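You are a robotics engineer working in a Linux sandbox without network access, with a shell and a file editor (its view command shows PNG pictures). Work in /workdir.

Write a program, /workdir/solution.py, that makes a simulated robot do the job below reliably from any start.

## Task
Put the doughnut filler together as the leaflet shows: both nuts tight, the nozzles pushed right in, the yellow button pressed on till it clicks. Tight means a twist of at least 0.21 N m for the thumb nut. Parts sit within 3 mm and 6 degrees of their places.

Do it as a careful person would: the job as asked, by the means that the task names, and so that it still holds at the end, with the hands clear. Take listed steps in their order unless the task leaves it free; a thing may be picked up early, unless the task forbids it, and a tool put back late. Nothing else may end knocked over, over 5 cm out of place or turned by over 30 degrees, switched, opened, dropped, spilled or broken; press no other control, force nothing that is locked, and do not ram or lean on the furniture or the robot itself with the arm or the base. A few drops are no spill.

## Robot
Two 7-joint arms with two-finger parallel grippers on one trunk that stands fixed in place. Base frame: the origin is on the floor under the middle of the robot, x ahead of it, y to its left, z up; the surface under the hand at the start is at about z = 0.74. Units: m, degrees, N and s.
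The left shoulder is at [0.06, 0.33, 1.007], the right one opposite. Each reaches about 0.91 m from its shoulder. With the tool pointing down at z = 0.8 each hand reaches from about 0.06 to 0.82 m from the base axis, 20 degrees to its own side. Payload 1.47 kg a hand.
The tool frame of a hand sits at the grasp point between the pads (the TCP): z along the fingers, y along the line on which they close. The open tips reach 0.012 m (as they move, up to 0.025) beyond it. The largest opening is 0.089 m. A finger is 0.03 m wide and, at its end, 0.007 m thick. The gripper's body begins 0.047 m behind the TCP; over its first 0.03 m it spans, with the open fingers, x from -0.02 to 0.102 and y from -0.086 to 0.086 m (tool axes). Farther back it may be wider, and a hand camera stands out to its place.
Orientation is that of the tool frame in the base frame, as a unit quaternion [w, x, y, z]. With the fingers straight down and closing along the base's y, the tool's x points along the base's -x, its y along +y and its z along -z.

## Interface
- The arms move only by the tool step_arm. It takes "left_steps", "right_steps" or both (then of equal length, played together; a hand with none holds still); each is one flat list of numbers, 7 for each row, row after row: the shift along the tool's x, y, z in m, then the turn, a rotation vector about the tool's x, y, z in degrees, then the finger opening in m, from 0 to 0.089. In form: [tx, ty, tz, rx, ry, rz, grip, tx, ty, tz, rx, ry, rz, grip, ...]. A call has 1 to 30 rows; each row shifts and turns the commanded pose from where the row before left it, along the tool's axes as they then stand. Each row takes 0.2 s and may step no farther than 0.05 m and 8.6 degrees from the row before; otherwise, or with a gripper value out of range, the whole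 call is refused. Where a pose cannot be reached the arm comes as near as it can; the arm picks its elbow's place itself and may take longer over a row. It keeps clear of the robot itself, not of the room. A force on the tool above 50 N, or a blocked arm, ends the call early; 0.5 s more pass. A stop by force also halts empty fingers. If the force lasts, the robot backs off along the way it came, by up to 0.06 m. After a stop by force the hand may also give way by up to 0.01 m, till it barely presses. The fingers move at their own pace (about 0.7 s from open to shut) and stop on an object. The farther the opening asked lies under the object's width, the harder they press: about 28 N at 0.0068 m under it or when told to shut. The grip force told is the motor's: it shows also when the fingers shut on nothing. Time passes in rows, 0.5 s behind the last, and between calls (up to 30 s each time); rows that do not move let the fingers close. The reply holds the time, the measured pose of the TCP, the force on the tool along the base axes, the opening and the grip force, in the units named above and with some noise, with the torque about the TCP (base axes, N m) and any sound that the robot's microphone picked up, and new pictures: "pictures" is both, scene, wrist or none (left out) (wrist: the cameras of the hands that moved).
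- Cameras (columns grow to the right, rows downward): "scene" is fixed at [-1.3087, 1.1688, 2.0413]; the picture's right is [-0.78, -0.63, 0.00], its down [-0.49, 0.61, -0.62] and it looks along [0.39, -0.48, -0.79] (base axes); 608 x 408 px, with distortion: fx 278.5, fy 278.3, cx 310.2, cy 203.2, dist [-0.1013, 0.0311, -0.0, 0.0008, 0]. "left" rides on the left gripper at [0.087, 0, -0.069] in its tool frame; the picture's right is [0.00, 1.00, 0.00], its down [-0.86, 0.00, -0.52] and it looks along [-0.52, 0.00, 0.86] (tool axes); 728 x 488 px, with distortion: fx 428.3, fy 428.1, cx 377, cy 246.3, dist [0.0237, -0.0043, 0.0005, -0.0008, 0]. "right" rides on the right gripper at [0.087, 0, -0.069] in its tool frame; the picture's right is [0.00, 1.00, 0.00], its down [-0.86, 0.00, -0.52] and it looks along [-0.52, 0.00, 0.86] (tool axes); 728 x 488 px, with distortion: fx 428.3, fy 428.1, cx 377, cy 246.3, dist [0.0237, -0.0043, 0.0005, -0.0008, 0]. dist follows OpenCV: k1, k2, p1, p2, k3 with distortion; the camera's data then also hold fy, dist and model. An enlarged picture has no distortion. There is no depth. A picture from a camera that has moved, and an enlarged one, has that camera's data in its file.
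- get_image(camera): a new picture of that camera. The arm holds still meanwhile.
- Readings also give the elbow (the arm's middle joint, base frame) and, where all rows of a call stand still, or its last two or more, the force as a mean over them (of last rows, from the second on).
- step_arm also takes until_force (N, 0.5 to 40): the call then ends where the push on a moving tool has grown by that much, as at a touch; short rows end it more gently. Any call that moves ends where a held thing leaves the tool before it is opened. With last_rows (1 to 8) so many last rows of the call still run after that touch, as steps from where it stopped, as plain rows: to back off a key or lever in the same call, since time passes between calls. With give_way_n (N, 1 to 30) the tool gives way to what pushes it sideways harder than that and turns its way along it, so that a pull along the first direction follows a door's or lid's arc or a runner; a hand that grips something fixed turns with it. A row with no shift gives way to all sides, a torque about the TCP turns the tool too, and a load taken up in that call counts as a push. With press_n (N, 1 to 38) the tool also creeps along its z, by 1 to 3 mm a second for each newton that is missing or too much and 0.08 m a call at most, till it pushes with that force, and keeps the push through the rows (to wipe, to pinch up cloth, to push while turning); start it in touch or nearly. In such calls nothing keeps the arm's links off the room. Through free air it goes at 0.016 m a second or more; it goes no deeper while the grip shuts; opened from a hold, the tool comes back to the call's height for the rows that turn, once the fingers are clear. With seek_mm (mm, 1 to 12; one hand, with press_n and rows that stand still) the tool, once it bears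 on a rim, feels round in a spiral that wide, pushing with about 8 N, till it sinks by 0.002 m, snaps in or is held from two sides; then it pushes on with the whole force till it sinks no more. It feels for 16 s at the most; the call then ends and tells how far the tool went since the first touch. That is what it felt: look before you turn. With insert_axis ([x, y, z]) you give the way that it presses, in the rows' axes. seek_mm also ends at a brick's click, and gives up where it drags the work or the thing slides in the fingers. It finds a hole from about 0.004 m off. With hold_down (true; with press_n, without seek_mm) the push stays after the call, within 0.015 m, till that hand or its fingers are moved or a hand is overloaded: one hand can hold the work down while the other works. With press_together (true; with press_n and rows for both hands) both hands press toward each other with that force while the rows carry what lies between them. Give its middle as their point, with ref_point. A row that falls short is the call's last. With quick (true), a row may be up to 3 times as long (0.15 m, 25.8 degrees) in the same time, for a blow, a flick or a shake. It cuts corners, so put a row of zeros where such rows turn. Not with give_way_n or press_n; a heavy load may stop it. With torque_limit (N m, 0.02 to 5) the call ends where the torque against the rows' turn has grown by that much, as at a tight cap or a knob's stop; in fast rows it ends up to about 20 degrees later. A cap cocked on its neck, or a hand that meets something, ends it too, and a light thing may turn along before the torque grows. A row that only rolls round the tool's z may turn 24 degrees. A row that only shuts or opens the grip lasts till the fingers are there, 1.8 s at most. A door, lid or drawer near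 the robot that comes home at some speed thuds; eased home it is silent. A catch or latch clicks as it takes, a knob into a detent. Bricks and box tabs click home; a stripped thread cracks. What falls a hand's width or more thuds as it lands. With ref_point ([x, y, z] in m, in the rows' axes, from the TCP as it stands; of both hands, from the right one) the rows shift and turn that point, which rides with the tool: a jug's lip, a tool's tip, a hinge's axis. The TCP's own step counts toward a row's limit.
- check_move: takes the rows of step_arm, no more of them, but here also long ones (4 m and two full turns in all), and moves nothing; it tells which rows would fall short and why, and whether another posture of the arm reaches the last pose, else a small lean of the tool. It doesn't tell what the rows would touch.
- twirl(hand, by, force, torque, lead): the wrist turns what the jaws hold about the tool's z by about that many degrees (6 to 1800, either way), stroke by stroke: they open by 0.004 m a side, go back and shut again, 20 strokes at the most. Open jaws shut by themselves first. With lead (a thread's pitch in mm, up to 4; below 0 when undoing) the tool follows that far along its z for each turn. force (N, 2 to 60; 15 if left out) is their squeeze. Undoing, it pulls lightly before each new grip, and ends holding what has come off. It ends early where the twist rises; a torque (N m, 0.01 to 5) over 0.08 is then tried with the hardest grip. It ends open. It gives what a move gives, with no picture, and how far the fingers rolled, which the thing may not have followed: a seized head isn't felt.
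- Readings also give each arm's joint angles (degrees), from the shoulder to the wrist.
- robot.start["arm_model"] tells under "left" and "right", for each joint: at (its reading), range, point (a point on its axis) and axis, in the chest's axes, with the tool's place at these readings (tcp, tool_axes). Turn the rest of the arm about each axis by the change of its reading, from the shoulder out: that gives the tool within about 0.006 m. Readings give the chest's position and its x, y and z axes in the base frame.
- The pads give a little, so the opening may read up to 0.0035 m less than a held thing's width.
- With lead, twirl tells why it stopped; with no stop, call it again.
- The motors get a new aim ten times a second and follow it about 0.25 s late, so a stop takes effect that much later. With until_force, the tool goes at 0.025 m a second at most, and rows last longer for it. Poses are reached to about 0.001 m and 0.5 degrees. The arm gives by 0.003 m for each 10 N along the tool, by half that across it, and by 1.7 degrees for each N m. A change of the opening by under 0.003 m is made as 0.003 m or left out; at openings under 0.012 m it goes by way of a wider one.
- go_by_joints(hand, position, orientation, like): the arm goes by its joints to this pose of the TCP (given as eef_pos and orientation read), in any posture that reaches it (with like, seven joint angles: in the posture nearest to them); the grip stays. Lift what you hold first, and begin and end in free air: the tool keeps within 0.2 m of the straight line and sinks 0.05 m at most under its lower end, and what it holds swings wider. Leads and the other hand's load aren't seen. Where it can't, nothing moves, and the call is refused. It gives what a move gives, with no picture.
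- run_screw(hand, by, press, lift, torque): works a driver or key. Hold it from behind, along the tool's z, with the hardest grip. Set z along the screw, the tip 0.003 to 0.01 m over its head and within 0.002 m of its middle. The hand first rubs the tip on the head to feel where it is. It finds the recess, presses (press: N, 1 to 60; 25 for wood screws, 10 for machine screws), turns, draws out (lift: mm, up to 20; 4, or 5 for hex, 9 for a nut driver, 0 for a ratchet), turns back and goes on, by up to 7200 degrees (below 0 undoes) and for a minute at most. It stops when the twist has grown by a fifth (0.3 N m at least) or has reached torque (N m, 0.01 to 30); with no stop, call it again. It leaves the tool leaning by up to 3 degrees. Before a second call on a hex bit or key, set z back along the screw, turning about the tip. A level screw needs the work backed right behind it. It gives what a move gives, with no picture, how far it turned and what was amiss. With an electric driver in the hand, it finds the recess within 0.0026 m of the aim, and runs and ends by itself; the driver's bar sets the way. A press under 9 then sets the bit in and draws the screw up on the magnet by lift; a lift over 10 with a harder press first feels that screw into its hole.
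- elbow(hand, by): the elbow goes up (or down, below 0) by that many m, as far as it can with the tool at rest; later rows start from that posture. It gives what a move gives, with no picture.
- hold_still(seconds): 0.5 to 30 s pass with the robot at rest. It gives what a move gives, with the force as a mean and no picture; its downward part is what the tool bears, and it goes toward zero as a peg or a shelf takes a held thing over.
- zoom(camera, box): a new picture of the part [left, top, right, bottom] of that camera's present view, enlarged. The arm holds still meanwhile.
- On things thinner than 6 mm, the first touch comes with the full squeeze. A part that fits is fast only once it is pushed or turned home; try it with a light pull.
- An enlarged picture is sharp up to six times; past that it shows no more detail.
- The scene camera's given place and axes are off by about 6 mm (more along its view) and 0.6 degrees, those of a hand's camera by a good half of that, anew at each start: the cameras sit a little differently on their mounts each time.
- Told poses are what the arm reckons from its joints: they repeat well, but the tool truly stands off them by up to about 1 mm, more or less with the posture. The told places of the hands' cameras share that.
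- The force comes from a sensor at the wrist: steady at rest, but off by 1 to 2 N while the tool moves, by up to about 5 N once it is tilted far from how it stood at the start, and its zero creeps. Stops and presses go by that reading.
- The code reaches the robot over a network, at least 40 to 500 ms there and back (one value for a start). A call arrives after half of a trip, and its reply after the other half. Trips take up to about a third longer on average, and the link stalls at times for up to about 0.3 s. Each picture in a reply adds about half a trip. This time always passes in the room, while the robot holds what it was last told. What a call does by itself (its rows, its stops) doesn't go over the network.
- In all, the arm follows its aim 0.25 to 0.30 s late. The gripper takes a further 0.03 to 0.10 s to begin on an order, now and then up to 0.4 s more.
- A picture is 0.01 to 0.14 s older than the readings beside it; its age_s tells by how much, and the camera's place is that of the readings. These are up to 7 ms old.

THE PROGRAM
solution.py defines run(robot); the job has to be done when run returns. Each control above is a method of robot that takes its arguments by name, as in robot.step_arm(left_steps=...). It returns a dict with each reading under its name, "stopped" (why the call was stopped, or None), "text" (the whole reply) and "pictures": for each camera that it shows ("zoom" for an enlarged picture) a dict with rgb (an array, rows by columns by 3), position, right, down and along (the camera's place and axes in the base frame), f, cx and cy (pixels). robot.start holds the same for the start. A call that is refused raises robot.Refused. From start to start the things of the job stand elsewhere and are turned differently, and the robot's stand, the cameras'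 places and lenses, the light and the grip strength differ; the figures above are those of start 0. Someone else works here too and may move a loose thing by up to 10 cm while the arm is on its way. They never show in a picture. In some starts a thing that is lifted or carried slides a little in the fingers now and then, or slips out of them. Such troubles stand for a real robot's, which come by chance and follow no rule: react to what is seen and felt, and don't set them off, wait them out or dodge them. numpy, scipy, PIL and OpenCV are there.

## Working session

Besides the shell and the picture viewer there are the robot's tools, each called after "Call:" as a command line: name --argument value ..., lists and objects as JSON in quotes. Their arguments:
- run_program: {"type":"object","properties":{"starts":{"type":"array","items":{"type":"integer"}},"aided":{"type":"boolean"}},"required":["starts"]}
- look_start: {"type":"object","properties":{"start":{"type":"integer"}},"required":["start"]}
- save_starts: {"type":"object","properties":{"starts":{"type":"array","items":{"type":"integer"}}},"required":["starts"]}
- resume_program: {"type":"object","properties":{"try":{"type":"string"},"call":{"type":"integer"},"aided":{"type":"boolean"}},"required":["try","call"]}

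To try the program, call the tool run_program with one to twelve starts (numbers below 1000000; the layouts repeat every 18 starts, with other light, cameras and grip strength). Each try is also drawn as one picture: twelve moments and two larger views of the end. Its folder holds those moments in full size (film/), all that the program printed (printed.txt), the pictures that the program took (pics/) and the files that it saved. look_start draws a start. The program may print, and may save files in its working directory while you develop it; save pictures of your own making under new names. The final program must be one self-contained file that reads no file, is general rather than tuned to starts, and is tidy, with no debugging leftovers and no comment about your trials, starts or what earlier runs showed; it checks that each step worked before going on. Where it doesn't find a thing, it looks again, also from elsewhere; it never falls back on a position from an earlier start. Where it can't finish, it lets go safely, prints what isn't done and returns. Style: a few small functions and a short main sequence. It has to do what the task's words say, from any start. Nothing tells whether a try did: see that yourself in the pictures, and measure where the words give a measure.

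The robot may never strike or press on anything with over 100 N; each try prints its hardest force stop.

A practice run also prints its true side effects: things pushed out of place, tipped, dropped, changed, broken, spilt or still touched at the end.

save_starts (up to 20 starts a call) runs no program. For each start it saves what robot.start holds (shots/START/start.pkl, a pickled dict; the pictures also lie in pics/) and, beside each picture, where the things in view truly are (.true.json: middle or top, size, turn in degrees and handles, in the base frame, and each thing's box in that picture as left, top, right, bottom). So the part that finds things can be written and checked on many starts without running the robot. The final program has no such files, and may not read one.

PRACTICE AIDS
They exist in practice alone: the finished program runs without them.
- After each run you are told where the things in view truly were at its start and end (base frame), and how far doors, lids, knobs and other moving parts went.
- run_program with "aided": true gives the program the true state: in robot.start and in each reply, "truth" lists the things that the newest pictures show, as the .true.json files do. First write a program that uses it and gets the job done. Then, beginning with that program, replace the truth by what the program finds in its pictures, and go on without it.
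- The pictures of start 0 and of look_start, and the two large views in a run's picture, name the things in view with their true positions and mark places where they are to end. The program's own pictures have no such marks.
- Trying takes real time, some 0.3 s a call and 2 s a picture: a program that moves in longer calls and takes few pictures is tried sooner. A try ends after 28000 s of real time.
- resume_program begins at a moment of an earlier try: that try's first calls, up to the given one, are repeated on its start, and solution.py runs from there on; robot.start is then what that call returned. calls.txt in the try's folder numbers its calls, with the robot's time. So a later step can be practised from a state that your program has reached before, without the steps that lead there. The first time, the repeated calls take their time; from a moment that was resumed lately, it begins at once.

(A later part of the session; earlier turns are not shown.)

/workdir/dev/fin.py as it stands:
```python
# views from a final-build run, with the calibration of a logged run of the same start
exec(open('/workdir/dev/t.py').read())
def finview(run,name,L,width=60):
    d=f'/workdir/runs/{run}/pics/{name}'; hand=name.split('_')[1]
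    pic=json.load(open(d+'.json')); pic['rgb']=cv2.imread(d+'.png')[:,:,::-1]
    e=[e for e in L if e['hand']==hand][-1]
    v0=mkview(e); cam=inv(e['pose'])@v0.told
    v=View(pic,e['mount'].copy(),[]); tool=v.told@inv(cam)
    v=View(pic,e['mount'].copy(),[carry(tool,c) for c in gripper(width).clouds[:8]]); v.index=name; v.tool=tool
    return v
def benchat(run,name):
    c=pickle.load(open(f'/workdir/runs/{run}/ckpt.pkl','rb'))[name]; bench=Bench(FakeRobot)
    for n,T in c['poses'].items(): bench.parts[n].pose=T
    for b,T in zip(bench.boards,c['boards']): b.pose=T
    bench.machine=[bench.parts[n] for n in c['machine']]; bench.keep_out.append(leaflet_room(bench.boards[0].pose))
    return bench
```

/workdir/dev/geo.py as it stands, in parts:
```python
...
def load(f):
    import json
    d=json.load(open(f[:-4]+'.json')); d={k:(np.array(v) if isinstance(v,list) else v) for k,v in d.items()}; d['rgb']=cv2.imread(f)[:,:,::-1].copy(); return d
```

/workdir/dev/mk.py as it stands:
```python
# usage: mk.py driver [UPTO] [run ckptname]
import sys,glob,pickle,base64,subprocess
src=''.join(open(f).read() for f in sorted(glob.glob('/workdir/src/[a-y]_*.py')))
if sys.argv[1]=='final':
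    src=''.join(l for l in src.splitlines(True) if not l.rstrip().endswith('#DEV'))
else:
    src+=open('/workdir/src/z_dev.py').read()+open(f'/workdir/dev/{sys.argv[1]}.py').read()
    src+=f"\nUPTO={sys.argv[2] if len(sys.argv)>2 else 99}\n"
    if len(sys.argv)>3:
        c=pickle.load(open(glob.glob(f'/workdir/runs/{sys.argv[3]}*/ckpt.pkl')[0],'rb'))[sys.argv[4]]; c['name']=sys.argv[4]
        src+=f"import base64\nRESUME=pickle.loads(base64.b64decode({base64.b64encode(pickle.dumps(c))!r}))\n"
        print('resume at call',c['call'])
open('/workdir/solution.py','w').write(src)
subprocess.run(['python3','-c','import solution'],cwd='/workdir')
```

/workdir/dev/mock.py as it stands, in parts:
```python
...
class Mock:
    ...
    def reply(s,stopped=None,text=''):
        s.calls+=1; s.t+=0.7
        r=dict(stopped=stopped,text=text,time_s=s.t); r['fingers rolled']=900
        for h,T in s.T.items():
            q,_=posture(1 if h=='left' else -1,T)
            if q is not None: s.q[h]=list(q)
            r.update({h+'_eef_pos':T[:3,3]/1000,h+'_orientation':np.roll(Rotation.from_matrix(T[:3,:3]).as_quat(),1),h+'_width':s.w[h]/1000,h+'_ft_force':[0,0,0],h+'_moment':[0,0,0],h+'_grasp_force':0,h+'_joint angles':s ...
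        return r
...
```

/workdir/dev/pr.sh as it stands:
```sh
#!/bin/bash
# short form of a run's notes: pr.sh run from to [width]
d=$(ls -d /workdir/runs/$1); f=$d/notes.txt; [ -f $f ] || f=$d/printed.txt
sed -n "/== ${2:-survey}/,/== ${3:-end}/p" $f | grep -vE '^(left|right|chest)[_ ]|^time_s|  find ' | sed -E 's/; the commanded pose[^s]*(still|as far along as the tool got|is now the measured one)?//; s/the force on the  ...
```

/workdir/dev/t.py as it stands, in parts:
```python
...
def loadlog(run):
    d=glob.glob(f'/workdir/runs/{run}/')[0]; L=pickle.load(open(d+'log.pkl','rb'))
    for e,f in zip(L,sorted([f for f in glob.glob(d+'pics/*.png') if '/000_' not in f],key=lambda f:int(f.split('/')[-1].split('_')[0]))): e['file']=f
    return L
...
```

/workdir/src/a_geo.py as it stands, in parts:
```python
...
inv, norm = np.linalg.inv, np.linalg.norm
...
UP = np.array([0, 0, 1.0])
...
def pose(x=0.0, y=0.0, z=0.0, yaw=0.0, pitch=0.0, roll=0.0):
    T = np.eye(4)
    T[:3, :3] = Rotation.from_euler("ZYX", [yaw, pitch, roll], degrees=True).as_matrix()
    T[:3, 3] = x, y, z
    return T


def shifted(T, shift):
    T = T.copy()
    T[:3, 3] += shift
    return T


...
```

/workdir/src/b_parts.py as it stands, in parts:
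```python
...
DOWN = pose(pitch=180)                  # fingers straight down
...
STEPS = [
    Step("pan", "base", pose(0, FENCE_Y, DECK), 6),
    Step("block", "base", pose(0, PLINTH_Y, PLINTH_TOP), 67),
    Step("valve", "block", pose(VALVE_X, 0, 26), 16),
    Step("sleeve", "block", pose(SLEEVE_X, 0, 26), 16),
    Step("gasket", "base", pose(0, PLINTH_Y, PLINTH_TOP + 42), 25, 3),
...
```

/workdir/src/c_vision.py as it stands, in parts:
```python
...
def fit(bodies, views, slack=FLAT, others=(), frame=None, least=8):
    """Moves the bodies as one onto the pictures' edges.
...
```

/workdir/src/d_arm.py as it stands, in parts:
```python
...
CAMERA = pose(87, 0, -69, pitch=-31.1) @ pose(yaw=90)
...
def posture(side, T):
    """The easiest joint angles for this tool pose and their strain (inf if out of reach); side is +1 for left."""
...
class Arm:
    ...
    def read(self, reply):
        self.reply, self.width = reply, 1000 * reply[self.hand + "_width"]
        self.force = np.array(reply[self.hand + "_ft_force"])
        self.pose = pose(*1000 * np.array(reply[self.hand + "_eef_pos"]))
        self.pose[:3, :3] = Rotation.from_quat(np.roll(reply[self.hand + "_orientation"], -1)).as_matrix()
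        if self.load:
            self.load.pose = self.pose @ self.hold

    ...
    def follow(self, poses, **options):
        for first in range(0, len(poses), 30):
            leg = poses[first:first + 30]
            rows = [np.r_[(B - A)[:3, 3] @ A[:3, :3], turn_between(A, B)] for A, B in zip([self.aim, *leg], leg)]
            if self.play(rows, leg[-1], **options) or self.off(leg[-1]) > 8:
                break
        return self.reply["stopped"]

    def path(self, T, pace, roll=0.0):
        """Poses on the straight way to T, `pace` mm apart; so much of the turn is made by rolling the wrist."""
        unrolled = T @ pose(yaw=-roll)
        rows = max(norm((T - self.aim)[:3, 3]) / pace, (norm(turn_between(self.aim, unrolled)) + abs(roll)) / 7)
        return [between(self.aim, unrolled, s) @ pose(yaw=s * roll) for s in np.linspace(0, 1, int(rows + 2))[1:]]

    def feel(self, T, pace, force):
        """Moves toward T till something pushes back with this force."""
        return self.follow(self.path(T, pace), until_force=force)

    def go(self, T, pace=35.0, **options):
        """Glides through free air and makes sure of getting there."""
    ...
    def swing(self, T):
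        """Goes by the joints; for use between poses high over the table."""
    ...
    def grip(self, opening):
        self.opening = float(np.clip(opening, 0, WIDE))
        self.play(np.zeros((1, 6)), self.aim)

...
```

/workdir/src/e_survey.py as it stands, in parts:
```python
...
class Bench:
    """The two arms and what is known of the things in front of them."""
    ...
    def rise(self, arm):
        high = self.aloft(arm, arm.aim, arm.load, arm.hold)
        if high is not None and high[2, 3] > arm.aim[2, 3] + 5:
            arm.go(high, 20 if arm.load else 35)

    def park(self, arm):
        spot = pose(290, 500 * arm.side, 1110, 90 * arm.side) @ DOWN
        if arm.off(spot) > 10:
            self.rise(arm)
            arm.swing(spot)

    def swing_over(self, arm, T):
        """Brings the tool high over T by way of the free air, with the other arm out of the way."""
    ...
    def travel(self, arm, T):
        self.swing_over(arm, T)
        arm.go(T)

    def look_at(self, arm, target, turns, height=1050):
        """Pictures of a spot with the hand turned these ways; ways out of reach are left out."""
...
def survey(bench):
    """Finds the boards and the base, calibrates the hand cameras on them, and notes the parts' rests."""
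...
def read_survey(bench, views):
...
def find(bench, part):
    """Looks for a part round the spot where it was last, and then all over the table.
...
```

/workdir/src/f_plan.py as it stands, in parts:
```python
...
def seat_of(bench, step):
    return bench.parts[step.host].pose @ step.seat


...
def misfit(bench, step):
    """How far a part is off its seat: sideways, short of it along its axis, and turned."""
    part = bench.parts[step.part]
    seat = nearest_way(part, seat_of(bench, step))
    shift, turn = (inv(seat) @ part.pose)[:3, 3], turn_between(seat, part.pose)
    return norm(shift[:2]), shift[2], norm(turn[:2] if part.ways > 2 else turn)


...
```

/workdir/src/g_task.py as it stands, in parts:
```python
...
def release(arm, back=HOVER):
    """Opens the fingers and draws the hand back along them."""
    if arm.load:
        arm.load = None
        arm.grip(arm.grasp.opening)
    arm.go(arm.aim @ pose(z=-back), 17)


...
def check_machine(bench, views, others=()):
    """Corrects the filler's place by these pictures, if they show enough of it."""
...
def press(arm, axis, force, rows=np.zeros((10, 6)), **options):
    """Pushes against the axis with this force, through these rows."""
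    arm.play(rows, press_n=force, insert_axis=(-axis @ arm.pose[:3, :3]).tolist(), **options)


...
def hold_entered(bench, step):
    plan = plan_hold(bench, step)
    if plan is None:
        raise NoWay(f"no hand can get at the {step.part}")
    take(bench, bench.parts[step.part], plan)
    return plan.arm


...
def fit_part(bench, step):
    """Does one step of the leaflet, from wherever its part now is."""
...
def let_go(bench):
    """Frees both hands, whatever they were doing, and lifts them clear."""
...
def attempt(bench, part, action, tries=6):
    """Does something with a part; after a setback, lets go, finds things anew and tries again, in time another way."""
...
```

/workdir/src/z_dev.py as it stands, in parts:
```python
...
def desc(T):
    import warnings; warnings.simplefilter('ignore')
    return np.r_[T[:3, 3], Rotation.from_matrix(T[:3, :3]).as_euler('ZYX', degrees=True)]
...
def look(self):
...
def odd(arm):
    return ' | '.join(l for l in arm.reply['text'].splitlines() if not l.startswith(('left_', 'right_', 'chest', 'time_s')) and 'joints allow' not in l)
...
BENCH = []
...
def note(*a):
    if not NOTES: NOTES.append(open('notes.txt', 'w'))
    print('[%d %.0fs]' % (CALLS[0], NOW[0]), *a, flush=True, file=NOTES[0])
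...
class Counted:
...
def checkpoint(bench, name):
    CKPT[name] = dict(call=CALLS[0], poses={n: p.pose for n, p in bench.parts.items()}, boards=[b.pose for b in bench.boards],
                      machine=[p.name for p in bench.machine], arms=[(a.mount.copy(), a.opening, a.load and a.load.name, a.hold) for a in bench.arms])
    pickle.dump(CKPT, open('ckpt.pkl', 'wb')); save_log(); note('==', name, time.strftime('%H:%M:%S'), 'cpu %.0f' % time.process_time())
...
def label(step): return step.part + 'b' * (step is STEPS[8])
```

View /tmp/a.png

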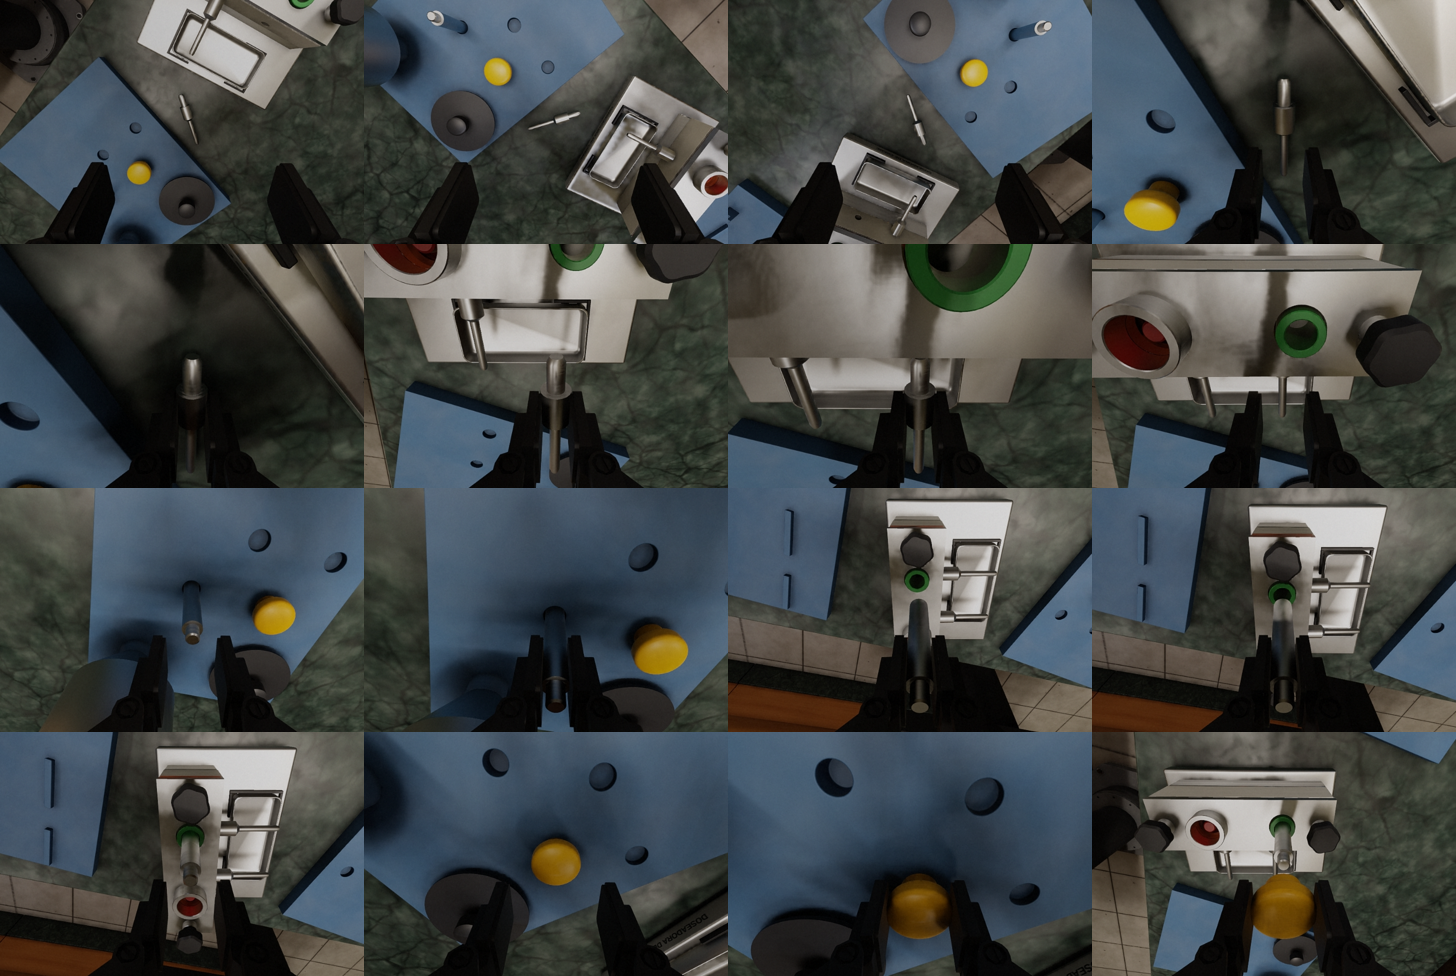

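View /tmp/b.png

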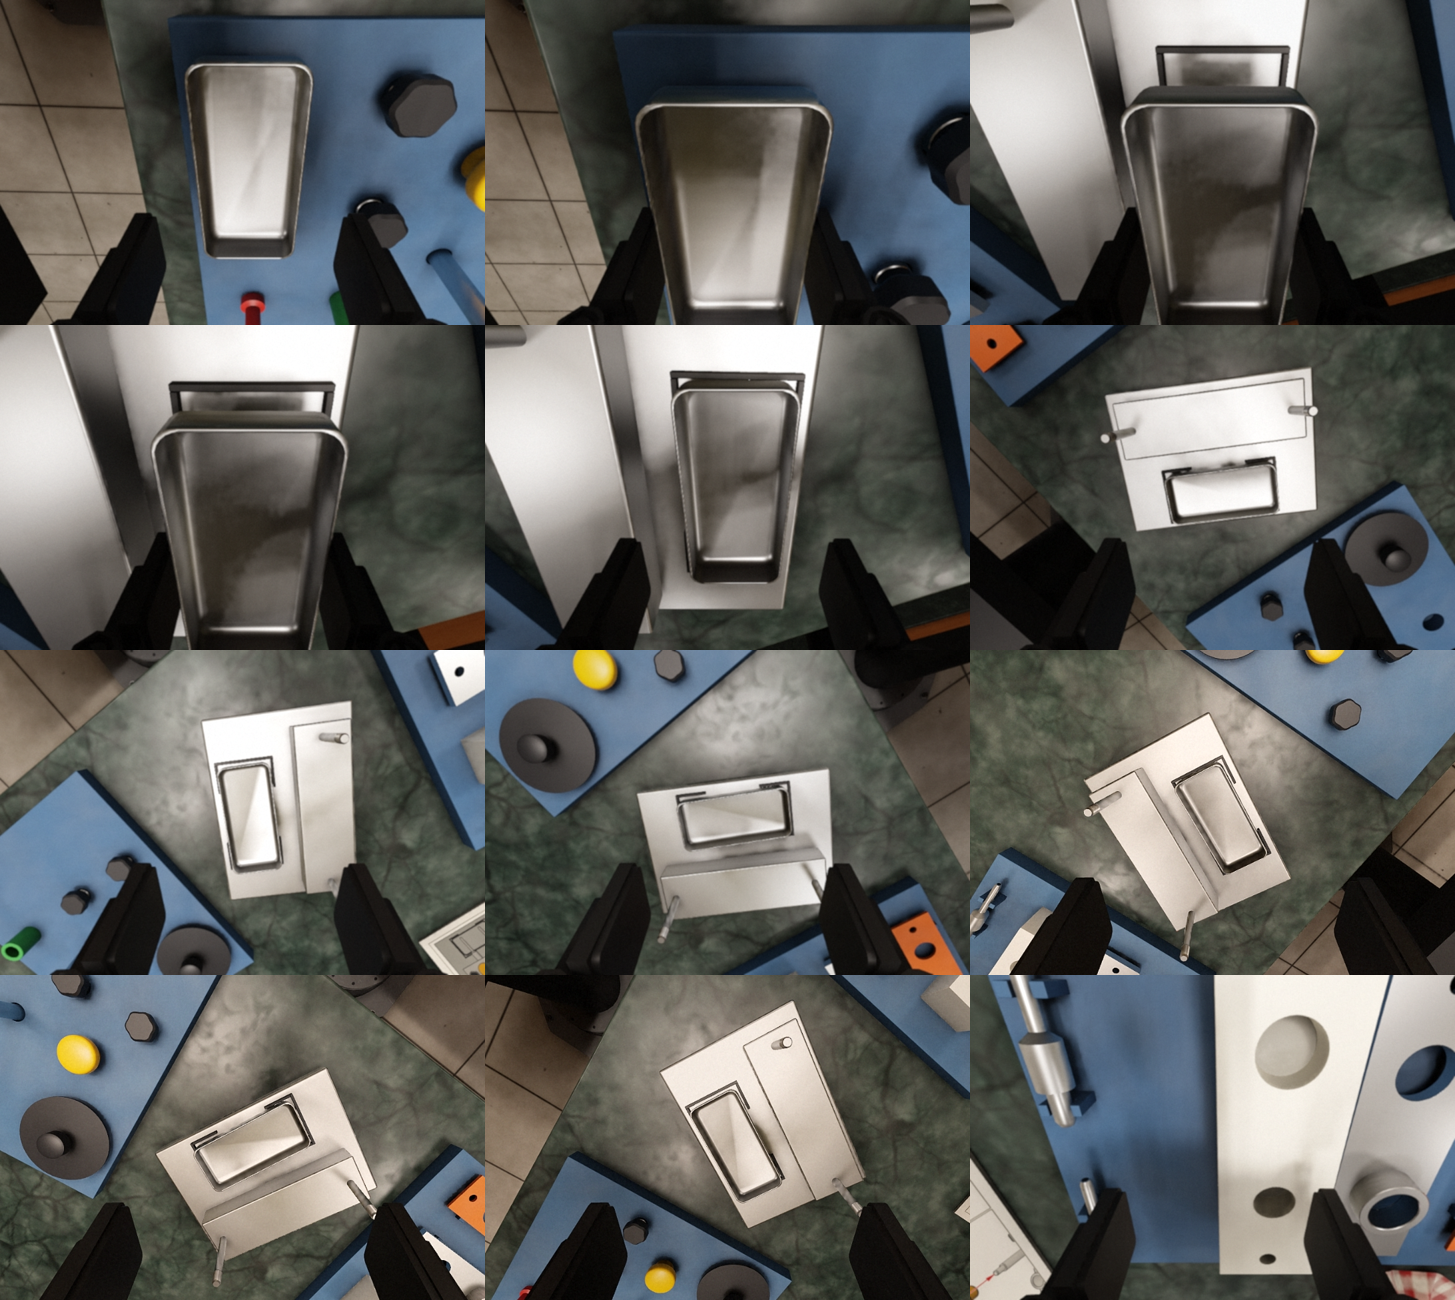

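```bash
cd /workdir && cat > dev/q1.py <<'EOF'
exec(open('/workdir/dev/fin.py').read())
L=loadlog('032_start220'); bench=benchat('032_start220','plunger')
for names in (['370_left','372_left','377_left'],['357_left'],['377_left'],['390_left','377_left']):
    V=[finview('031_start220',n,L,30) for n in names]
    check_machine(bench,V)
    for st in STEPS[9:11]:
        p=bench.parts[st.part]; p.pose=seat_of(bench,st)
        q=fit([p],V,np.array([.7,.7,4,4,4,.7]),bench.machine,frame=p.pose)
        ax=inv(bench.parts['block'].pose)[:3,:3]@p.pose[:3,2]
        print(names,st.part,'q %.2f'%q,np.array(misfit(bench,st)),'side deg %.1f droop %.1f'%(np.degrees(ax[0]),np.degrees(ax[2])))
print('=== 212 survey')
L=loadlog('032_start212')
names=sorted(f.split('/')[-1][:-4] for f in glob.glob('runs/031_start212/pics/*.png'))[3:17]
bench=Bench(FakeRobot); V={a:[] for a in bench.arms}
for n in names:
    a=bench.arms['right' in n]; v=finview('031_start212',n,L,89); v.mount=a.mount; V[a].append(v)
read_survey(bench,V)
for a in bench.arms: print(a.hand,a.mount,[e for e in L if e['hand']==a.hand][-1]['mount'])
print(desc(bench.parts['base'].pose), desc(L[14]['poses']['base']), desc(L[19]['poses']['base']))
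for b,T in zip(bench.boards,L[14]['boards']): print(desc(b.pose),desc(T))
EOF
OMP_NUM_THREADS=1 python3 dev/q1.py
```

```text
  machine view ['370_left', '372_left', '377_left'] q 0.32 moved [-0.09  0.03 -1.12  0.  ]
['370_left', '372_left', '377_left'] nozzle 1 q 0.57 [0.41 2.76 6.57] side deg -1.3 droop -6.4
['370_left', '372_left', '377_left'] nozzle 2 q 0.70 [0.7  1.81 3.41] side deg -0.6 droop -3.4
  machine view ['357_left'] q 0.38 moved [ 1.02 -0.33  1.17  0.36]
['357_left'] nozzle 1 q 0.53 [0.19 1.52 3.88] side deg -0.4 droop -3.9
['357_left'] nozzle 2 q 0.51 [0.33 1.13 3.05] side deg -0.4 droop -3.0
  machine view ['377_left'] q 0.41 moved [-0.67 -0.08 -0.17 -0.24]
['377_left'] nozzle 1 q 0.53 [0.07 1.84 3.64] side deg 1.0 droop -3.5
['377_left'] nozzle 2 q 0.72 [0.73 1.27 2.9 ] side deg -0.6 droop -2.8
  machine view ['390_left', '377_left'] q 0.42 moved [-0.12  0.02 -0.06  0.12]
['390_left', '377_left'] nozzle 1 q 0.51 [0.37 2.03 5.32] side deg -0.7 droop -5.3
['390_left', '377_left'] nozzle 2 q 0.52 [0.88 1.18 2.19] side deg -0.4 droop -2.2
=== 212 survey
left [ 0.45 -1.47  5.28  0.06  0.02 -0.16] [ 0.47 -1.47  5.29  0.07  0.03 -0.17]
right [-0.01 -1.86  4.09  0.22 -0.22 -0.  ] [ 0.   -1.74  4.03  0.22 -0.22  0.04]
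[544.79  25.35 740.   -28.74   0.     0.  ] [545.04  25.47 740.   -28.78   0.     0.  ] [544.    24.97 740.21 -28.44   0.     0.  ]
[564.11 316.39 740.   -92.78   0.    -0.  ] [564.64 316.55 740.   -92.85   0.    -0.  ]
[ 539.  -259.9  740.   -88.6    0.     0. ] [ 539.05 -259.83  740.    -88.64    0.      0.  ]
```

```bash
cd /workdir && cat > dev/q2.py <<'EOF'
import pickle,glob,json
for f in sorted(glob.glob('runs/*/log.pkl')):
    try: L=pickle.load(open(f,'rb'))
    except Exception as e: continue
    out=[]
    for e in L:
        if isinstance(e,dict) and e.get('truth'):
            for t in e['truth']:
                if 'nozzle' in t['name'] and 0.805<t['centre'][2]<0.82: out.append(t)
    if out: print(f,len(out)); print(out[-1]); print(out[-2])
t=json.load(open(sorted(glob.glob('shots/0/pics/*.true.json'))[0]))
print([x for x in (t if isinstance(t,list) else t.get('things',t)) if 'nozzle' in x['name']])
EOF
python3 dev/q2.py | cut -c1-700; grep -h -A40 "== nozzle 1" runs/029*/notes.txt | grep -E "placed view|== " | awk '/== nozzle/{p=1} /== plunger/{p=0} p' | grep placed | cut -c1-120
```

```text
runs/018_start20/log.pkl 86
{'name': 'filling nozzle', 'centre': [0.407, 0.013, 0.812], 'size': [0.017, 0.091, 0.017], 'yaw': -108.0, 'tilt': 12, 'foot_top_z': [0.8, 0.825]}
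{'name': 'filling nozzle', 'centre': [0.387, -0.047, 0.812], 'size': [0.017, 0.091, 0.017], 'yaw': -108.0, 'tilt': 12, 'foot_top_z': [0.8, 0.825]}
runs/018_start21/log.pkl 96
{'name': 'filling nozzle', 'centre': [0.629, -0.111, 0.812], 'size': [0.017, 0.091, 0.017], 'yaw': -176.0, 'tilt': 34, 'foot_top_z': [0.798, 0.826]}
{'name': 'filling nozzle', 'centre': [0.566, -0.112, 0.812], 'size': [0.017, 0.091, 0.017], 'yaw': -179.0, 'tilt': 12, 'foot_top_z': [0.8, 0.825]}
runs/018_start22/log.pkl 37
{'name': 'filling nozzle', 'centre': [0.578, 0.415, 0.813], 'size': [0.017, 0.091, 0.017], 'yaw': -165.0, 'tilt': 165, 'foot_top_z': [0.8, 0.825]}
{'name': 'filling nozzle', 'centre': [0.578, 0.415, 0.813], 'size': [0.017, 0.091, 0.017], 'yaw': -165.0, 'tilt': 165, 'foot_top_z': [0.8, 0.825]}
runs/018_start23/log.pkl 78
{'name': 'filling nozzle', 'centre': [0.618, 0.121, 0.812], 'size': [0.017, 0.091, 0.017], 'yaw': -104.0, 'tilt': 12, 'foot_top_z': [0.8, 0.825]}
{'name': 'filling nozzle', 'centre': [0.603, 0.059, 0.812], 'size': [0.017, 0.091, 0.017], 'yaw': -102.0, 'tilt': 34, 'foot_top_z': [0.798, 0.826]}
runs/018_start24/log.pkl 70
{'name': 'filling nozzle', 'centre': [0.42, -0.062, 0.812], 'size': [0.017, 0.091, 0.017], 'yaw': -174.0, 'tilt': 12, 'foot_top_z': [0.8, 0.825]}
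{'name': 'filling nozzle', 'centre': [0.357, -0.067, 0.812], 'size': [0.017, 0.091, 0.017], 'yaw': -174.0, 'tilt': 12, 'foot_top_z': [0.8, 0.825]}
runs/018_start25/log.pkl 41
{'name': 'filling nozzle', 'centre': [0.599, 0.051, 0.812], 'size': [0.017, 0.091, 0.017], 'yaw': -118.0, 'tilt': 34, 'foot_top_z': [0.798, 0.826]}
{'name': 'filling nozzle', 'centre': [0.599, 0.051, 0.812], 'size': [0.017, 0.091, 0.017], 'yaw': -118.0, 'tilt': 34, 'foot_top_z': [0.798, 0.826]}
runs/018_start26/log.pkl 91
{'name': 'filling nozzle', 'centre': [0.572, 0.103, 0.812], 'size': [0.017, 0.091, 0.017], 'yaw': -44.0, 'tilt': 34, 'foot_top_z': [0.798, 0.826]}
{'name': 'filling nozzle', 'centre': [0.615, 0.057, 0.813], 'size': [0.017, 0.091, 0.017], 'yaw': 130.0, 'tilt': 127, 'foot_top_z': [0.799, 0.826]}
runs/018_start27/log.pkl 46
{'name': 'filling nozzle', 'centre': [0.559, 0.314, 0.812], 'size': [0.017, 0.091, 0.017], 'yaw': -154.0, 'tilt': 12, 'foot_top_z': [0.8, 0.825]}
{'name': 'filling nozzle', 'centre': [0.501, 0.287, 0.812], 'size': [0.017, 0.091, 0.017], 'yaw': -154.0, 'tilt': 12, 'foot_top_z': [0.8, 0.825]}
runs/018_start30/log.pkl 52
{'name': 'filling nozzle', 'centre': [0.547, 0.111, 0.812], 'size': [0.017, 0.091, 0.017], 'yaw': -114.0, 'tilt': 12, 'foot_top_z': [0.8, 0.825]}
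{'name': 'filling nozzle', 'centre': [0.547, 0.111, 0.812], 'size': [0.017, 0.091, 0.017], 'yaw': -114.0, 'tilt': 12, 'foot_top_z': [0.8, 0.825]}
runs/018_start32/log.pkl 120
{'name': 'filling nozzle', 'centre': [0.509, 0.029, 0.812], 'size': [0.017, 0.091, 0.017], 'yaw': -29.0, 'tilt': 12, 'foot_top_z': [0.8, 0.825]}
{'name': 'filling nozzle', 'centre': [0.566, -0.001, 0.812], 'size': [0.017, 0.091, 0.017], 'yaw': 147.0, 'tilt': 123, 'foot_top_z': [0.798, 0.826]}
runs/018_start34/log.pkl 102
{'name': 'filling nozzle', 'centre': [0.512, 0.348, 0.812], 'size': [0.017, 0.091, 0.017], 'yaw': 39.0, 'tilt': 12, 'foot_top_z': [0.8, 0.825]}
{'name': 'filling nozzle', 'centre': [0.561, 0.389, 0.812], 'size': [0.017, 0.091, 0.017], 'yaw': 41.0, 'tilt': 34, 'foot_top_z': [0.798, 0.826]}
runs/019_start13/log.pkl 18
{'name': 'filling nozzle', 'centre': [0.52, 0.02, 0.812], 'size': [0.017, 0.091, 0.017], 'yaw': -81.0, 'tilt': 12, 'foot_top_z': [0.8, 0.825]}
{'name': 'filling nozzle', 'centre': [0.526, -0.041, 0.812], 'size': [0.017, 0.091, 0.017], 'yaw': -85.0, 'tilt': 12, 'foot_top_z': [0.8, 0.825]}
[{'name': 'filling nozzle', 'centre': [0.582, 0.327, 0.779], 'size': [0.017, 0.091, 0.017], 'yaw': -2.0, 'tilt': 0, 'foot_top_z': [0.77, 0.787], 'box': [650, 216, 744, 232]}, {'name': 'filling nozzle', 'centre': [0.579, 0.199, 0.779], 'size': [0.017, 0.091, 0.017], 'yaw': -2.0, 'tilt': 0, 'foot_top_z': [0.77, 0.787], 'box': [525, 213, 616, 230]}]
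[266 901s]   placed view [66] q 0.39 misfit [0.17 1.41 3.39]
[287 938s]   placed view [71] q 0.49 misfit [ 0.11 -0.17  2.92]
[222 735s]   placed view [55] q 0.44 misfit [0.15 0.6  3.14]
[242 772s]   placed view [59] q 0.51 misfit [0.72 0.97 2.62]
[240 871s]   placed view [58] q 0.49 misfit [0.66 2.03 2.  ]
[247 889s]   placed view [58, 59, 60, 61] q 0.52 misfit [1.04 1.74 1.96]
[267 986s]   placed view [67] q 0.45 misfit [0.73 1.57 4.44]
[274 1002s]   placed view [67, 68, 69, 70] q 0.56 misfit [0.84 0.21 3.5 ]
[294 1046s]   placed view [75] q 0.44 misfit [ 1.   -0.85  1.34]
[281 990s]   placed view [67] q 0.41 misfit [ 0.83 -0.16  3.22]
[302 1032s]   placed view [72] q 0.41 misfit [ 0.75 -0.54  2.91]
[268 1006s]   placed view [65] q 0.39 misfit [ 0.79 -3.8   2.39]
[275 1024s]   placed view [65, 66, 67, 68] q 0.58 misfit [1.08 0.77 3.57]
[295 1073s]   placed view [73] q 0.45 misfit [ 0.17 -0.97  2.75]
[317 1104s]   placed view [78] q 0.51 misfit [0.93 0.66 3.03]
[210 831s]   placed view [51] q 0.53 misfit [0.21 0.76 2.62]
[231 874s]   placed view [56] q 0.37 misfit [ 0.72 -0.4   1.43]
[236 799s]   placed view [59] q 0.54 misfit [0.37 0.81 2.72]
[257 838s]   placed view [64] q 0.48 misfit [0.51 0.72 3.56]
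[222 793s]   placed view [55] q 0.34 misfit [ 0.74 -2.15  2.05]
[229 809s]   placed view [55, 56, 57, 58] q 0.51 misfit [0.53 0.22 2.89]
[249 854s]   placed view [63] q 0.37 misfit [ 0.96 -0.32  1.23]
[207 709s]   placed view [52] q 0.47 misfit [ 0.27 -1.97  1.84]
[228 748s]   placed view [57] q 0.36 misfit [0.36 2.87 4.56]
[235 763s]   placed view [57, 58, 59, 60] q 0.54 misfit [0.91 0.81 2.61]
```

```bash
cd /workdir && grep -h "pushed" runs/0[01]*/printed.txt runs/0[01]*/notes.txt 2>/dev/null | cut -c1-200 | awk '{k=$4; c[k]++; if(c[k]<6) print}' | head -50; ls runs | head -20; ls runs/00[1-3]*/pics | grep -i zoom | head -30; ls pics
```

```text
pushed [ 0.4205 -0.4261  0.7718] F [0.37, -5.31, -0.01] M [-0.04  0.02 -0.05] w 0.0204 0.1
[215 721s]   pushed 8 stopped in row 3 (left hand): the force on the tool changed by as much as was asked; the commanded pose now lies on the row's line, as far along as th short 0.1 off [-0.11 -1.24 
[236 763s]   pushed 8  short -1.3 off [-1.32  0.05  2.32  0.29  2.13  0.6 ] [ 1.6 -4.6 -1. ]
[276 829s]   pushed 8 stopped in row 6 (right hand): the force on the tool changed by as much as was asked; the commanded pose now lies on the row's line, as far along as t short 3.9 off [ 0.42 -0.44 
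[277 831s]   pushed 12  short 2.4 off [ 0.85 -1.78 -2.38 -0.08  0.35  0.53] [-1.2 -0.6 11.6]
[278 833s]   pushed 16  short 2.5 off [ 1.68 -3.69 -2.43 -0.07  0.54  0.89] [-1.7 -1.3 23.8]
[279 835s]   pushed 20 heard: snap short -0.7 off [ 3.5  -5.14  0.9  -0.05  1.21  1.08] [-0.7 -2.4 32.8]
[230 784s]   pushed 8  short -1.9 off [-1.9  -0.09  1.99 -0.03  0.28  0.16] [-3.5  0.4 -4.5]
[251 825s]   pushed 8  short -0.3 off [ 0.32 -0.62  0.54  0.57 -1.68  0.74] [-6.5  2.6  2.7]
[277 923s]   pushed 12  short 1.2 off [-0.46 -2.41 -1.17  0.38 -0.09  0.88] [-2.1 -2.1 16.7]
[278 925s]   pushed 16 heard: snap short 0.1 off [ 0.48 -2.76 -0.08  0.28 -0.04  1.04] [-3.4 -2.9 24.4]
[356 1269s]   pushed 12  short 2.2 off [ 0.34  0.76 -2.28  0.08 -0.08 -0.63] [-0.2  0.  10.9]
[357 1271s]   pushed 16 heard: snap short 0.0 off [-0.3   2.22 -0.03  0.16 -0.29 -0.93] [-0.8 -0.6 19.5]
[530 1926s]   pushed 12 stopped in row 8 (left hand): the force on the tool changed by as much as was asked; the commanded pose now lies on the row's line, as far along as th short 16.8 off [16.78 -4.
[531 1928s]   pushed 16 stopped in row 11 (left hand): the force on the tool changed by as much as was asked; the commanded pose now lies on the row's line, as far along as t short 16.7 off [16.64 -4.
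[532 1932s]   pushed 20 stopped in row 13 (left hand): the force on the tool changed by as much as was asked; the commanded pose now lies on the row's line, as far along as t short 16.3 off [16.21 -4.
[533 1936s]   pushed 25  short 5.9 off [ 5.79 -7.19  4.84 -1.47  3.86  0.66] [-14.  -12.4   1.6]
[534 1939s]   pushed 30  short -5.1 off [-5.15 -9.33  4.09 -1.11  4.41  0.83] [-16.2 -17.8   1.5]
[360 1262s]   pushed 12  short 1.3 off [ 0.58 -1.15 -1.26 -0.28  0.09  0.28] [0.2 0.5 9.2]
[361 1264s]   pushed 16  short 0.7 off [ 0.26 -2.93 -0.66 -0.28  0.15  0.85] [-0.4  0.6 20.1]
[362 1266s]   pushed 20 heard: snap short -2.6 off [ 1.35 -4.31  2.64 -0.12  0.31  1.02] [-2.8  0.8 27.1]
[288 656s]   pushed 13  [ 0.67 -1.75  0.92] [-11.3   6.1   2.9]
[314 738s]   pushed 13  [2.58 0.1  1.19] [-14.1   1.7   4.1]
[386 942s]   pushed 13  [ 1.19 -0.77  0.46] [-12.    5.7   2.2]
[291 589s]   pushed 13  [ 0.79 -1.29  0.89] [-5.3 13.2  3.2]
[318 649s]   pushed 13  [ 0.35 -1.53  0.96] [-6.6 14.   2.9]
002_start1
003_start2
004_start2
005_start13
006_start13
007_start13
008_start13
009_start13
010_start1
010_start11
010_start4
010_start8
011_start13
012_start13
013_start13
014_start13
015_start13
016_start0
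016_start1
016_start10
```

```bash
cd /workdir && find . -iname "*zoom*.png" | head -20; find . -iname "*leaf*" | head; ls pics runs/002_start1 runs/002_start1/pics runs/003_start2/pics | head -80; bash dev/pr.sh '032_start212' 'nozzle 1' hopper 200
```

```text
pics:

runs/002_start1:
pics

runs/002_start1/pics:
000_left.png
000_right.png
[213 724s] == nozzle 1 21:48:49 cpu 43
[218 737s] pick nozzle 1 left lean 0 view 57 q 0.46 moved [ 0. 0.22 0.94 0. -0. 0.16]
[221 741s] gripped 16.8 17.9 force [ 0.1 0.2 -0.5] off [-0.01 -0.04 0.6 -0.26 0.08 0.08]
[222 742s] held view 58 q 0.38 side [ 0. 0.37 -0. -0.17 0. -0. ] seen [ 0.01 0.01 -0.03 0. 0.89 -0. ]
[223 744s] lifted 16.8 force [ 0.5 0.2 -1.4]
[225 749s] carried [ 91. 91. 133. 163. 179. 182. 179.] off 0.8 [ 26.6 17.2 12. 104.2 -4.4 58.9 101.5]
[226 750s] machine view [59] q 0.45 moved [-0.39 0.09 -0.93 0.32]
[226 750s] host moved [ 0. 0. 0. -0.]
[226 750s] searched fingers q 0.47 0.49
[226 750s] hold view 59 q 0.19 0.47 slid 1.1 [-0.48 -0.42 0.51 -0.05 -0.38 0.13]
[227 755s] go: off by 2.0
[229 757s] machine view [59, 60] q 0.43 moved [ 0.09 0.11 0.47 -0.01]
[229 757s] host moved [0. 0. 0. 0.]
[229 757s] hold view 60 q 0.20 0.42 slid 2.2 [-1.21 -0.45 1.22 -0.27 -0.53 0.15]
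[231 761s] lowered True short 22.8 off [ 0. 0.19 -0.36 0.38 -0.23 0.24] [ 0.2 -0.5 -0.7] [-0.03, 0.08, 0.03] 
[232 765s] sought True short 2.6 off [-0.02 0.47 1.84 0.53 -0.94 -0.28] [ 0.1 -0.7 -1.1] [-0.01, 0.09, 0.05] 
[233 767s] lowered True short 2.6 off [-0.02 0.34 1.74 0.69 -1.19 -0.27] [ 0.3 -0.7 -1. ] [-0.01, 0.12, 0.04] 
[234 769s] pushed 10 [2.44 3.1 1.85] [-4.9 -9.5 -1.2]
[235 772s] pushed 14 [2.51 3.05 2.01] [ -5.9 -11.7 -1.5]
[236 775s] pushed 18 [2.74 2.52 2.39] [ -6.6 -16.7 -2.3]
[238 777s] go: off by 8.2
[239 778s] go: off by 9.6
[241 780s] machine view [61] q 0.29 moved [-1.49 0.64 -0.57 -1.45]
[241 780s] placed view [61] q 0.31 misfit [ 0.94 -1.95 0.92]
[248 794s] machine view [61, 62, 63, 64] q 0.40 moved [-0.12 1.7 1.75 0. ]
[248 794s] placed view [61, 62, 63, 64] q 0.54 misfit [0.74 1.16 3.64]
[248 794s] == nozzle 2 21:51:04 cpu 49
[251 803s] pick nozzle 2 left lean 0 view 65 q 0.49 moved [ 0. 0.07 0.94 0. -0. 0.01]
[254 807s] gripped 16.5 23.0 force [ 0.3 0.4 -1. ] off [-0.13 0.34 -0.2 -0.11 -0.24 -0.09]
[255 808s] held view 66 q 0.40 side [ 0. 0.4 -0. -0.03 0. -0. ] seen [-0.02 0.02 -0.4 0.02 1.11 -0.01]
[256 809s] lifted 16.5 force [ 0.5 0.2 -1.3]
[258 816s] carried [ 92. 92. 92. 90. 110. 164. 183. 183. 169.] off 0.3 [28.9 29.4 9.3 87.7 -4.6 63.1 99.1]
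[259 817s] machine view [67] q 0.32 moved [ 0.28 -0.9 -1.43 -0.02]
[259 817s] host moved [-0. 0. 0. -0.]
[259 817s] hold view 67 q 0.31 0.49 slid 1.3 [-0.61 0.27 0.8 0.04 -0.29 -0.09]
[261 822s] machine view [67, 68] q 0.28 moved [ 0.21 -0.14 0.12 -0.27]
[261 822s] host moved [ 0. 0. 0. -0.]
[261 822s] hold view 68 q 0.29 0.43 slid 2.2 [-1.26 0.24 1.18 -0.08 -0.63 -0.08]
[263 827s] lowered False short 0.7 off [ 0. -0.31 0.5 0.22 -0.06 0.26] [-0.7 -2.7 -3.6] [-0.14, 0.11, 0.04] 
[264 829s] pushed 10 [0.29 0.69 0.79] [-4. -9.1 -4.1]
[266 832s] go: off by 9.1
[268 834s] machine view [69] q 0.29 moved [-0.19 0.56 0.72 0.33]
[268 834s] placed view [69] q 0.28 misfit [1.09 1.7 3.58]
[275 848s] machine view [69, 70, 71, 72] q 0.37 moved [-0.08 0.49 0.56 0.1 ]
[275 848s] placed view [69, 70, 71, 72] q 0.50 misfit [0.5 1.48 3.85]
[275 848s] == plunger 21:52:27 cpu 55
[279 858s] pick plunger right lean 0 view 73 q 0.75 moved [ 0.22 0.23 -0. 0. 0. 0. ]
[282 862s] gripped 15.299999999999999 21.8 force [-0.1 -0.3 0. ] off [-0.02 0.29 -0.42 -0.06 -0.15 0.06]
[283 862s] held view 74 q 0.40 side [-0. 0.3 -0. -0.03 0. 0. ] seen [-0.79 0.29 0.36 -0.01 0.1 0.31]
[284 864s] lifted 15.299999999999999 force [-0.2 -0.2 -0.9]
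[286 870s] carried [131. 159. 159. 134. 158. 201. 253.] off 0.6 [ 30. 40.8 8.9 55. -6. 84.5 -128. ]
[287 870s] machine view [75] q 0.52 moved [-0.66 -0.06 0.69 -0.37]
[287 870s] host moved [-0.18 -0.17 0. -0. ]
[287 870s] hold view 75 q 0.38 0.48 slid 1.4 [-0.26 0.06 -0.25 -0. -0.73 0.24]
[289 874s] machine view [75, 76] q 0.52 moved [-0. 0.02 -0.2 0.06]
[289 874s] host moved [0.05 0.02 0. 0. ]
[289 874s] hold view 76 q 0.45 0.54 slid 1.5 [-0.44 0.12 -0.2 -0. -0.69 0.05]
[291 880s] lowered False short -0.0 off [-0.03 -0.31 0. -0.03 -0.08 -0.09] [-0.5 -0.5 1.8] [0.02, 0.0, 0.01] 
[294 883s] machine view [77] q 0.46 moved [ 0.04 -0.26 0.02 0.04]
[294 883s] placed view [77] q 0.68 misfit [ 0.55 -0.74 0.23]
[294 883s] == button 21:53:18 cpu 58
[298 891s] pick button right lean 0 view 78 q 0.55 moved [ 0.26 -0. 0. 0. -0. -0. ]
[301 896s] gripped 37.5 16.9 force [-0.1 -0.2 0. ] off [ 0.7 0.19 -0.22 -0.08 -0.1 0.13]
[302 897s] held view 79 q 0.39 side [ 0. 0.27 0. -0.06 0. 0. ] seen [-0.45 0.01 0.57 -0. -0.2 -0.01]
[303 898s] lifted 37.5 force [-0.1 0. -0.6]
[305 904s] carried [ 86. 80. 80. 136. 148. 185. 232. 242.] off 0.7 [ 17.5 43.2 32.5 57.6 -22.1 84.3 -120.3]
[306 905s] machine view [80] q 0.48 moved [-0.22 0.18 -0.13 -0.01]
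[306 905s] host moved [ 0.19 0.16 -0. -0. ]
[306 905s] hold view 80 q 0.26 0.36 slid 1.3 [ 0.98 0.03 -0.73 -0. -0.76 -0.08]
[308 910s] lowered False short -1.1 off [-0.47 -0.54 0. -0.02 -0.26 -0.06] [-0.1 -0.1 1.3] [0.05, 0.01, 0.0] 
[315 925s] touched stopped in row 13 (left hand): FORCE; the commanded [-0.19 1.12 0.07 0.13 0.09 -0.14] [ 0.5 0.6 -0.5]
[316 928s] pressed 20 [-1.38 2.92 0.58 0.13 -0.56 -1.28] [-0.8 1.1 19.5] []
[317 931s] pressed 30 heard: snap [-1.38 4.62 1.58 -0.03 -0.48 -1.68] [-1.6 3.2 30.2] ['heard']
[318 932s] go: off by 26.1
[321 936s] machine view [81] q 0.41 moved [ 0.92 0.37 -1.17 0.23]
[321 936s] placed view [81] q 0.60 misfit [ 0.63 -0.77 0.89]
[321 936s] == hopper 21:54:44 cpu 61ls: cannot access 'runs/003_start2/pics': No such file or directory
```

```bash
cd /workdir && cat > dev/r8.py <<'EOF'
# experiment: firm push on a nozzle with the block braced
RESUME=None; NOTWIRL=False
def DROP(arm,poses): return False
def tr(arm,what):
    arm.look(); print(what,[(t['name'][-6:],t['centre'],t['yaw'],t['tilt'],t['foot_top_z']) for t in arm.reply['truth'] if t['name'] in('filling nozzle','pump block')])
def run(robot):
    bench=Bench(Counted(robot)); L,R=bench.arms
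    try:
        survey(bench)
        for step in (STEPS[1],STEPS[9]):
            checkpoint(bench,label(step)); attempt(bench,bench.parts[step.part],lambda: fit_part(bench,step))
        let_go(bench); checkpoint(bench,'x')
        B=bench.parts['base'].pose
        bench.look_at(L,B[:3,3],(0,),1000); tr(L,'before')
        for h in (1000,):
            T=pose(640,300,960,0,-45)@pose(yaw=180)@DOWN
            for T in (pose(660,300,980,0,-25)@DOWN,):
                try:
                    bench.swing_over(L,T); L.go(T); L.look()
                    for box in ([60,0,400,228],[330,0,670,228],[60,150,400,378],[330,150,670,378]): robot.zoom(camera='left',box=box)
                except Setback as s: print(s)
        bench.park(L)
        def best(arm,y,lean):
            c=[B@pose(-32,y,92,0,0,lean)@pose(yaw=a)@DOWN for a in ((-90,) if y>0 else (90,))]
            print([posture(arm.side,T) for T in c]); return c[0]
        TR,TL=best(R,68+15+8,-8),best(L,-59-15-12,8)
        R.opening=L.opening=0
        bench.travel(R,TR); R.grip(0); L.grip(0)
        R.feel(shifted(R.aim,-B[:3,1]*15),1,2); print('brace',desc(inv(B)@R.pose),R.force)
        L.swing(shifted(TL,120*UP-B[:3,1]*60)); L.go(shifted(TL,-B[:3,1]*10))
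        L.feel(shifted(L.aim,B[:3,1]*30),1.5,3); print('touch',desc(inv(B)@L.pose),L.force)
        for f in (5,10,20,30,38,38,5):
            press(L,-B[:3,1],f); R.read(L.reply); print(f,desc(inv(B)@L.pose)[:3],desc(inv(B)@R.pose)[:3],L.force,R.force,odd(L))
        L.go(shifted(L.pose,-B[:3,1]*30)); R.aim=R.pose; R.go(shifted(R.pose,B[:3,1]*15)); bench.rise(L); bench.park(R); L.grip(89)
        bench.look_at(L,B[:3,3],(0,),1000); tr(L,'after')
        find(bench,bench.machine[0]); bench.machine.pop()
        a=hold_entered(bench,STEPS[9])
        for k in range(5): a.follow(a.path(shifted(a.aim,-B[:3,1]*2),1)+[shifted(a.aim,-B[:3,1]*2)]*3); print('pull',desc(inv(B)@a.pose)[:3],a.force,odd(a))
        release(a); tr(a,'pulled')
    except Exception: traceback.print_exc(); note('CRASH')
    checkpoint(BENCH[0],'end')
EOF
python3 dev/mk.py r8; cat > dev/q3.py <<'EOF'
exec(open('/workdir/dev/fin.py').read())
B=pose(545,25,740,-29)
for side,y,lean,a in ((-1,91,-8,-90),(1,-86,8,90),(1,91,-8,-90),(-1,-86,8,90)):
    T=B@pose(-32,y,92,0,0,lean)@pose(yaw=a)@DOWN; print(side,y,posture(side,T),(inv(B)@T)[:3,0],(inv(B)@T)[:3,2],T[:3,3])
print(posture(1,pose(660,300,980,0,-25)@DOWN),(pose(660,300,980,0,-25)@DOWN@CAMERA)[:3,2:])
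EOF
python3 dev/q3.py
```

```text
-1 91 (array([ 43.26,  60.17,  -1.08,  45.95,  -1.59,  81.49, -18.  ]), np.float64(0.7275458342776081)) [-0.    0.99 -0.14] [-0.   -0.14 -0.99] [561.13 120.1  832.  ]
1 -86 (array([ 46.84,  26.19,  -3.32, 104.93,  -8.05,  51.25, -70.  ]), np.float64(0.02104544544215952)) [-0.   -0.99 -0.14] [ 0.    0.14 -0.99] [475.32 -34.7  832.  ]
1 91 (array([ 15.46,  24.13,   5.1 , 108.4 ,   7.72,  49.05,  76.  ]), np.float64(0.023766725159074815)) [-0.    0.99 -0.14] [-0.   -0.14 -0.99] [561.13 120.1  832.  ]
-1 -86 (array([ 29.1 ,  14.23,   5.44, 125.47,   4.1 ,  33.28, 150.  ]), np.float64(0.012907438023909916)) [-0.   -0.99 -0.14] [ 0.    0.14 -0.99] [475.32 -34.7  832.  ]
(array([ -41.63,   12.72,   47.17,  112.88,  -18.69,   34.48, -164.  ]), np.float64(1.1202481261222057)) [[   0.83  551.99]
 [   0.    300.  ]
 [  -0.56 1005.77]]
```

```bash
cd /workdir && python3 - <<'EOF'
s=open('dev/r8.py').read()
s=s.replace("        def best(arm,y,lean):","        L,R=R,L\n        def best(arm,y,lean):")
s=s.replace("pose(660,300,980,0,-25)@DOWN","pose(690,290,1010,0,-25)@DOWN")
open('dev/r8.py','w').write(s)
EOF
python3 dev/mk.py r8
```

```text
(no output)
```

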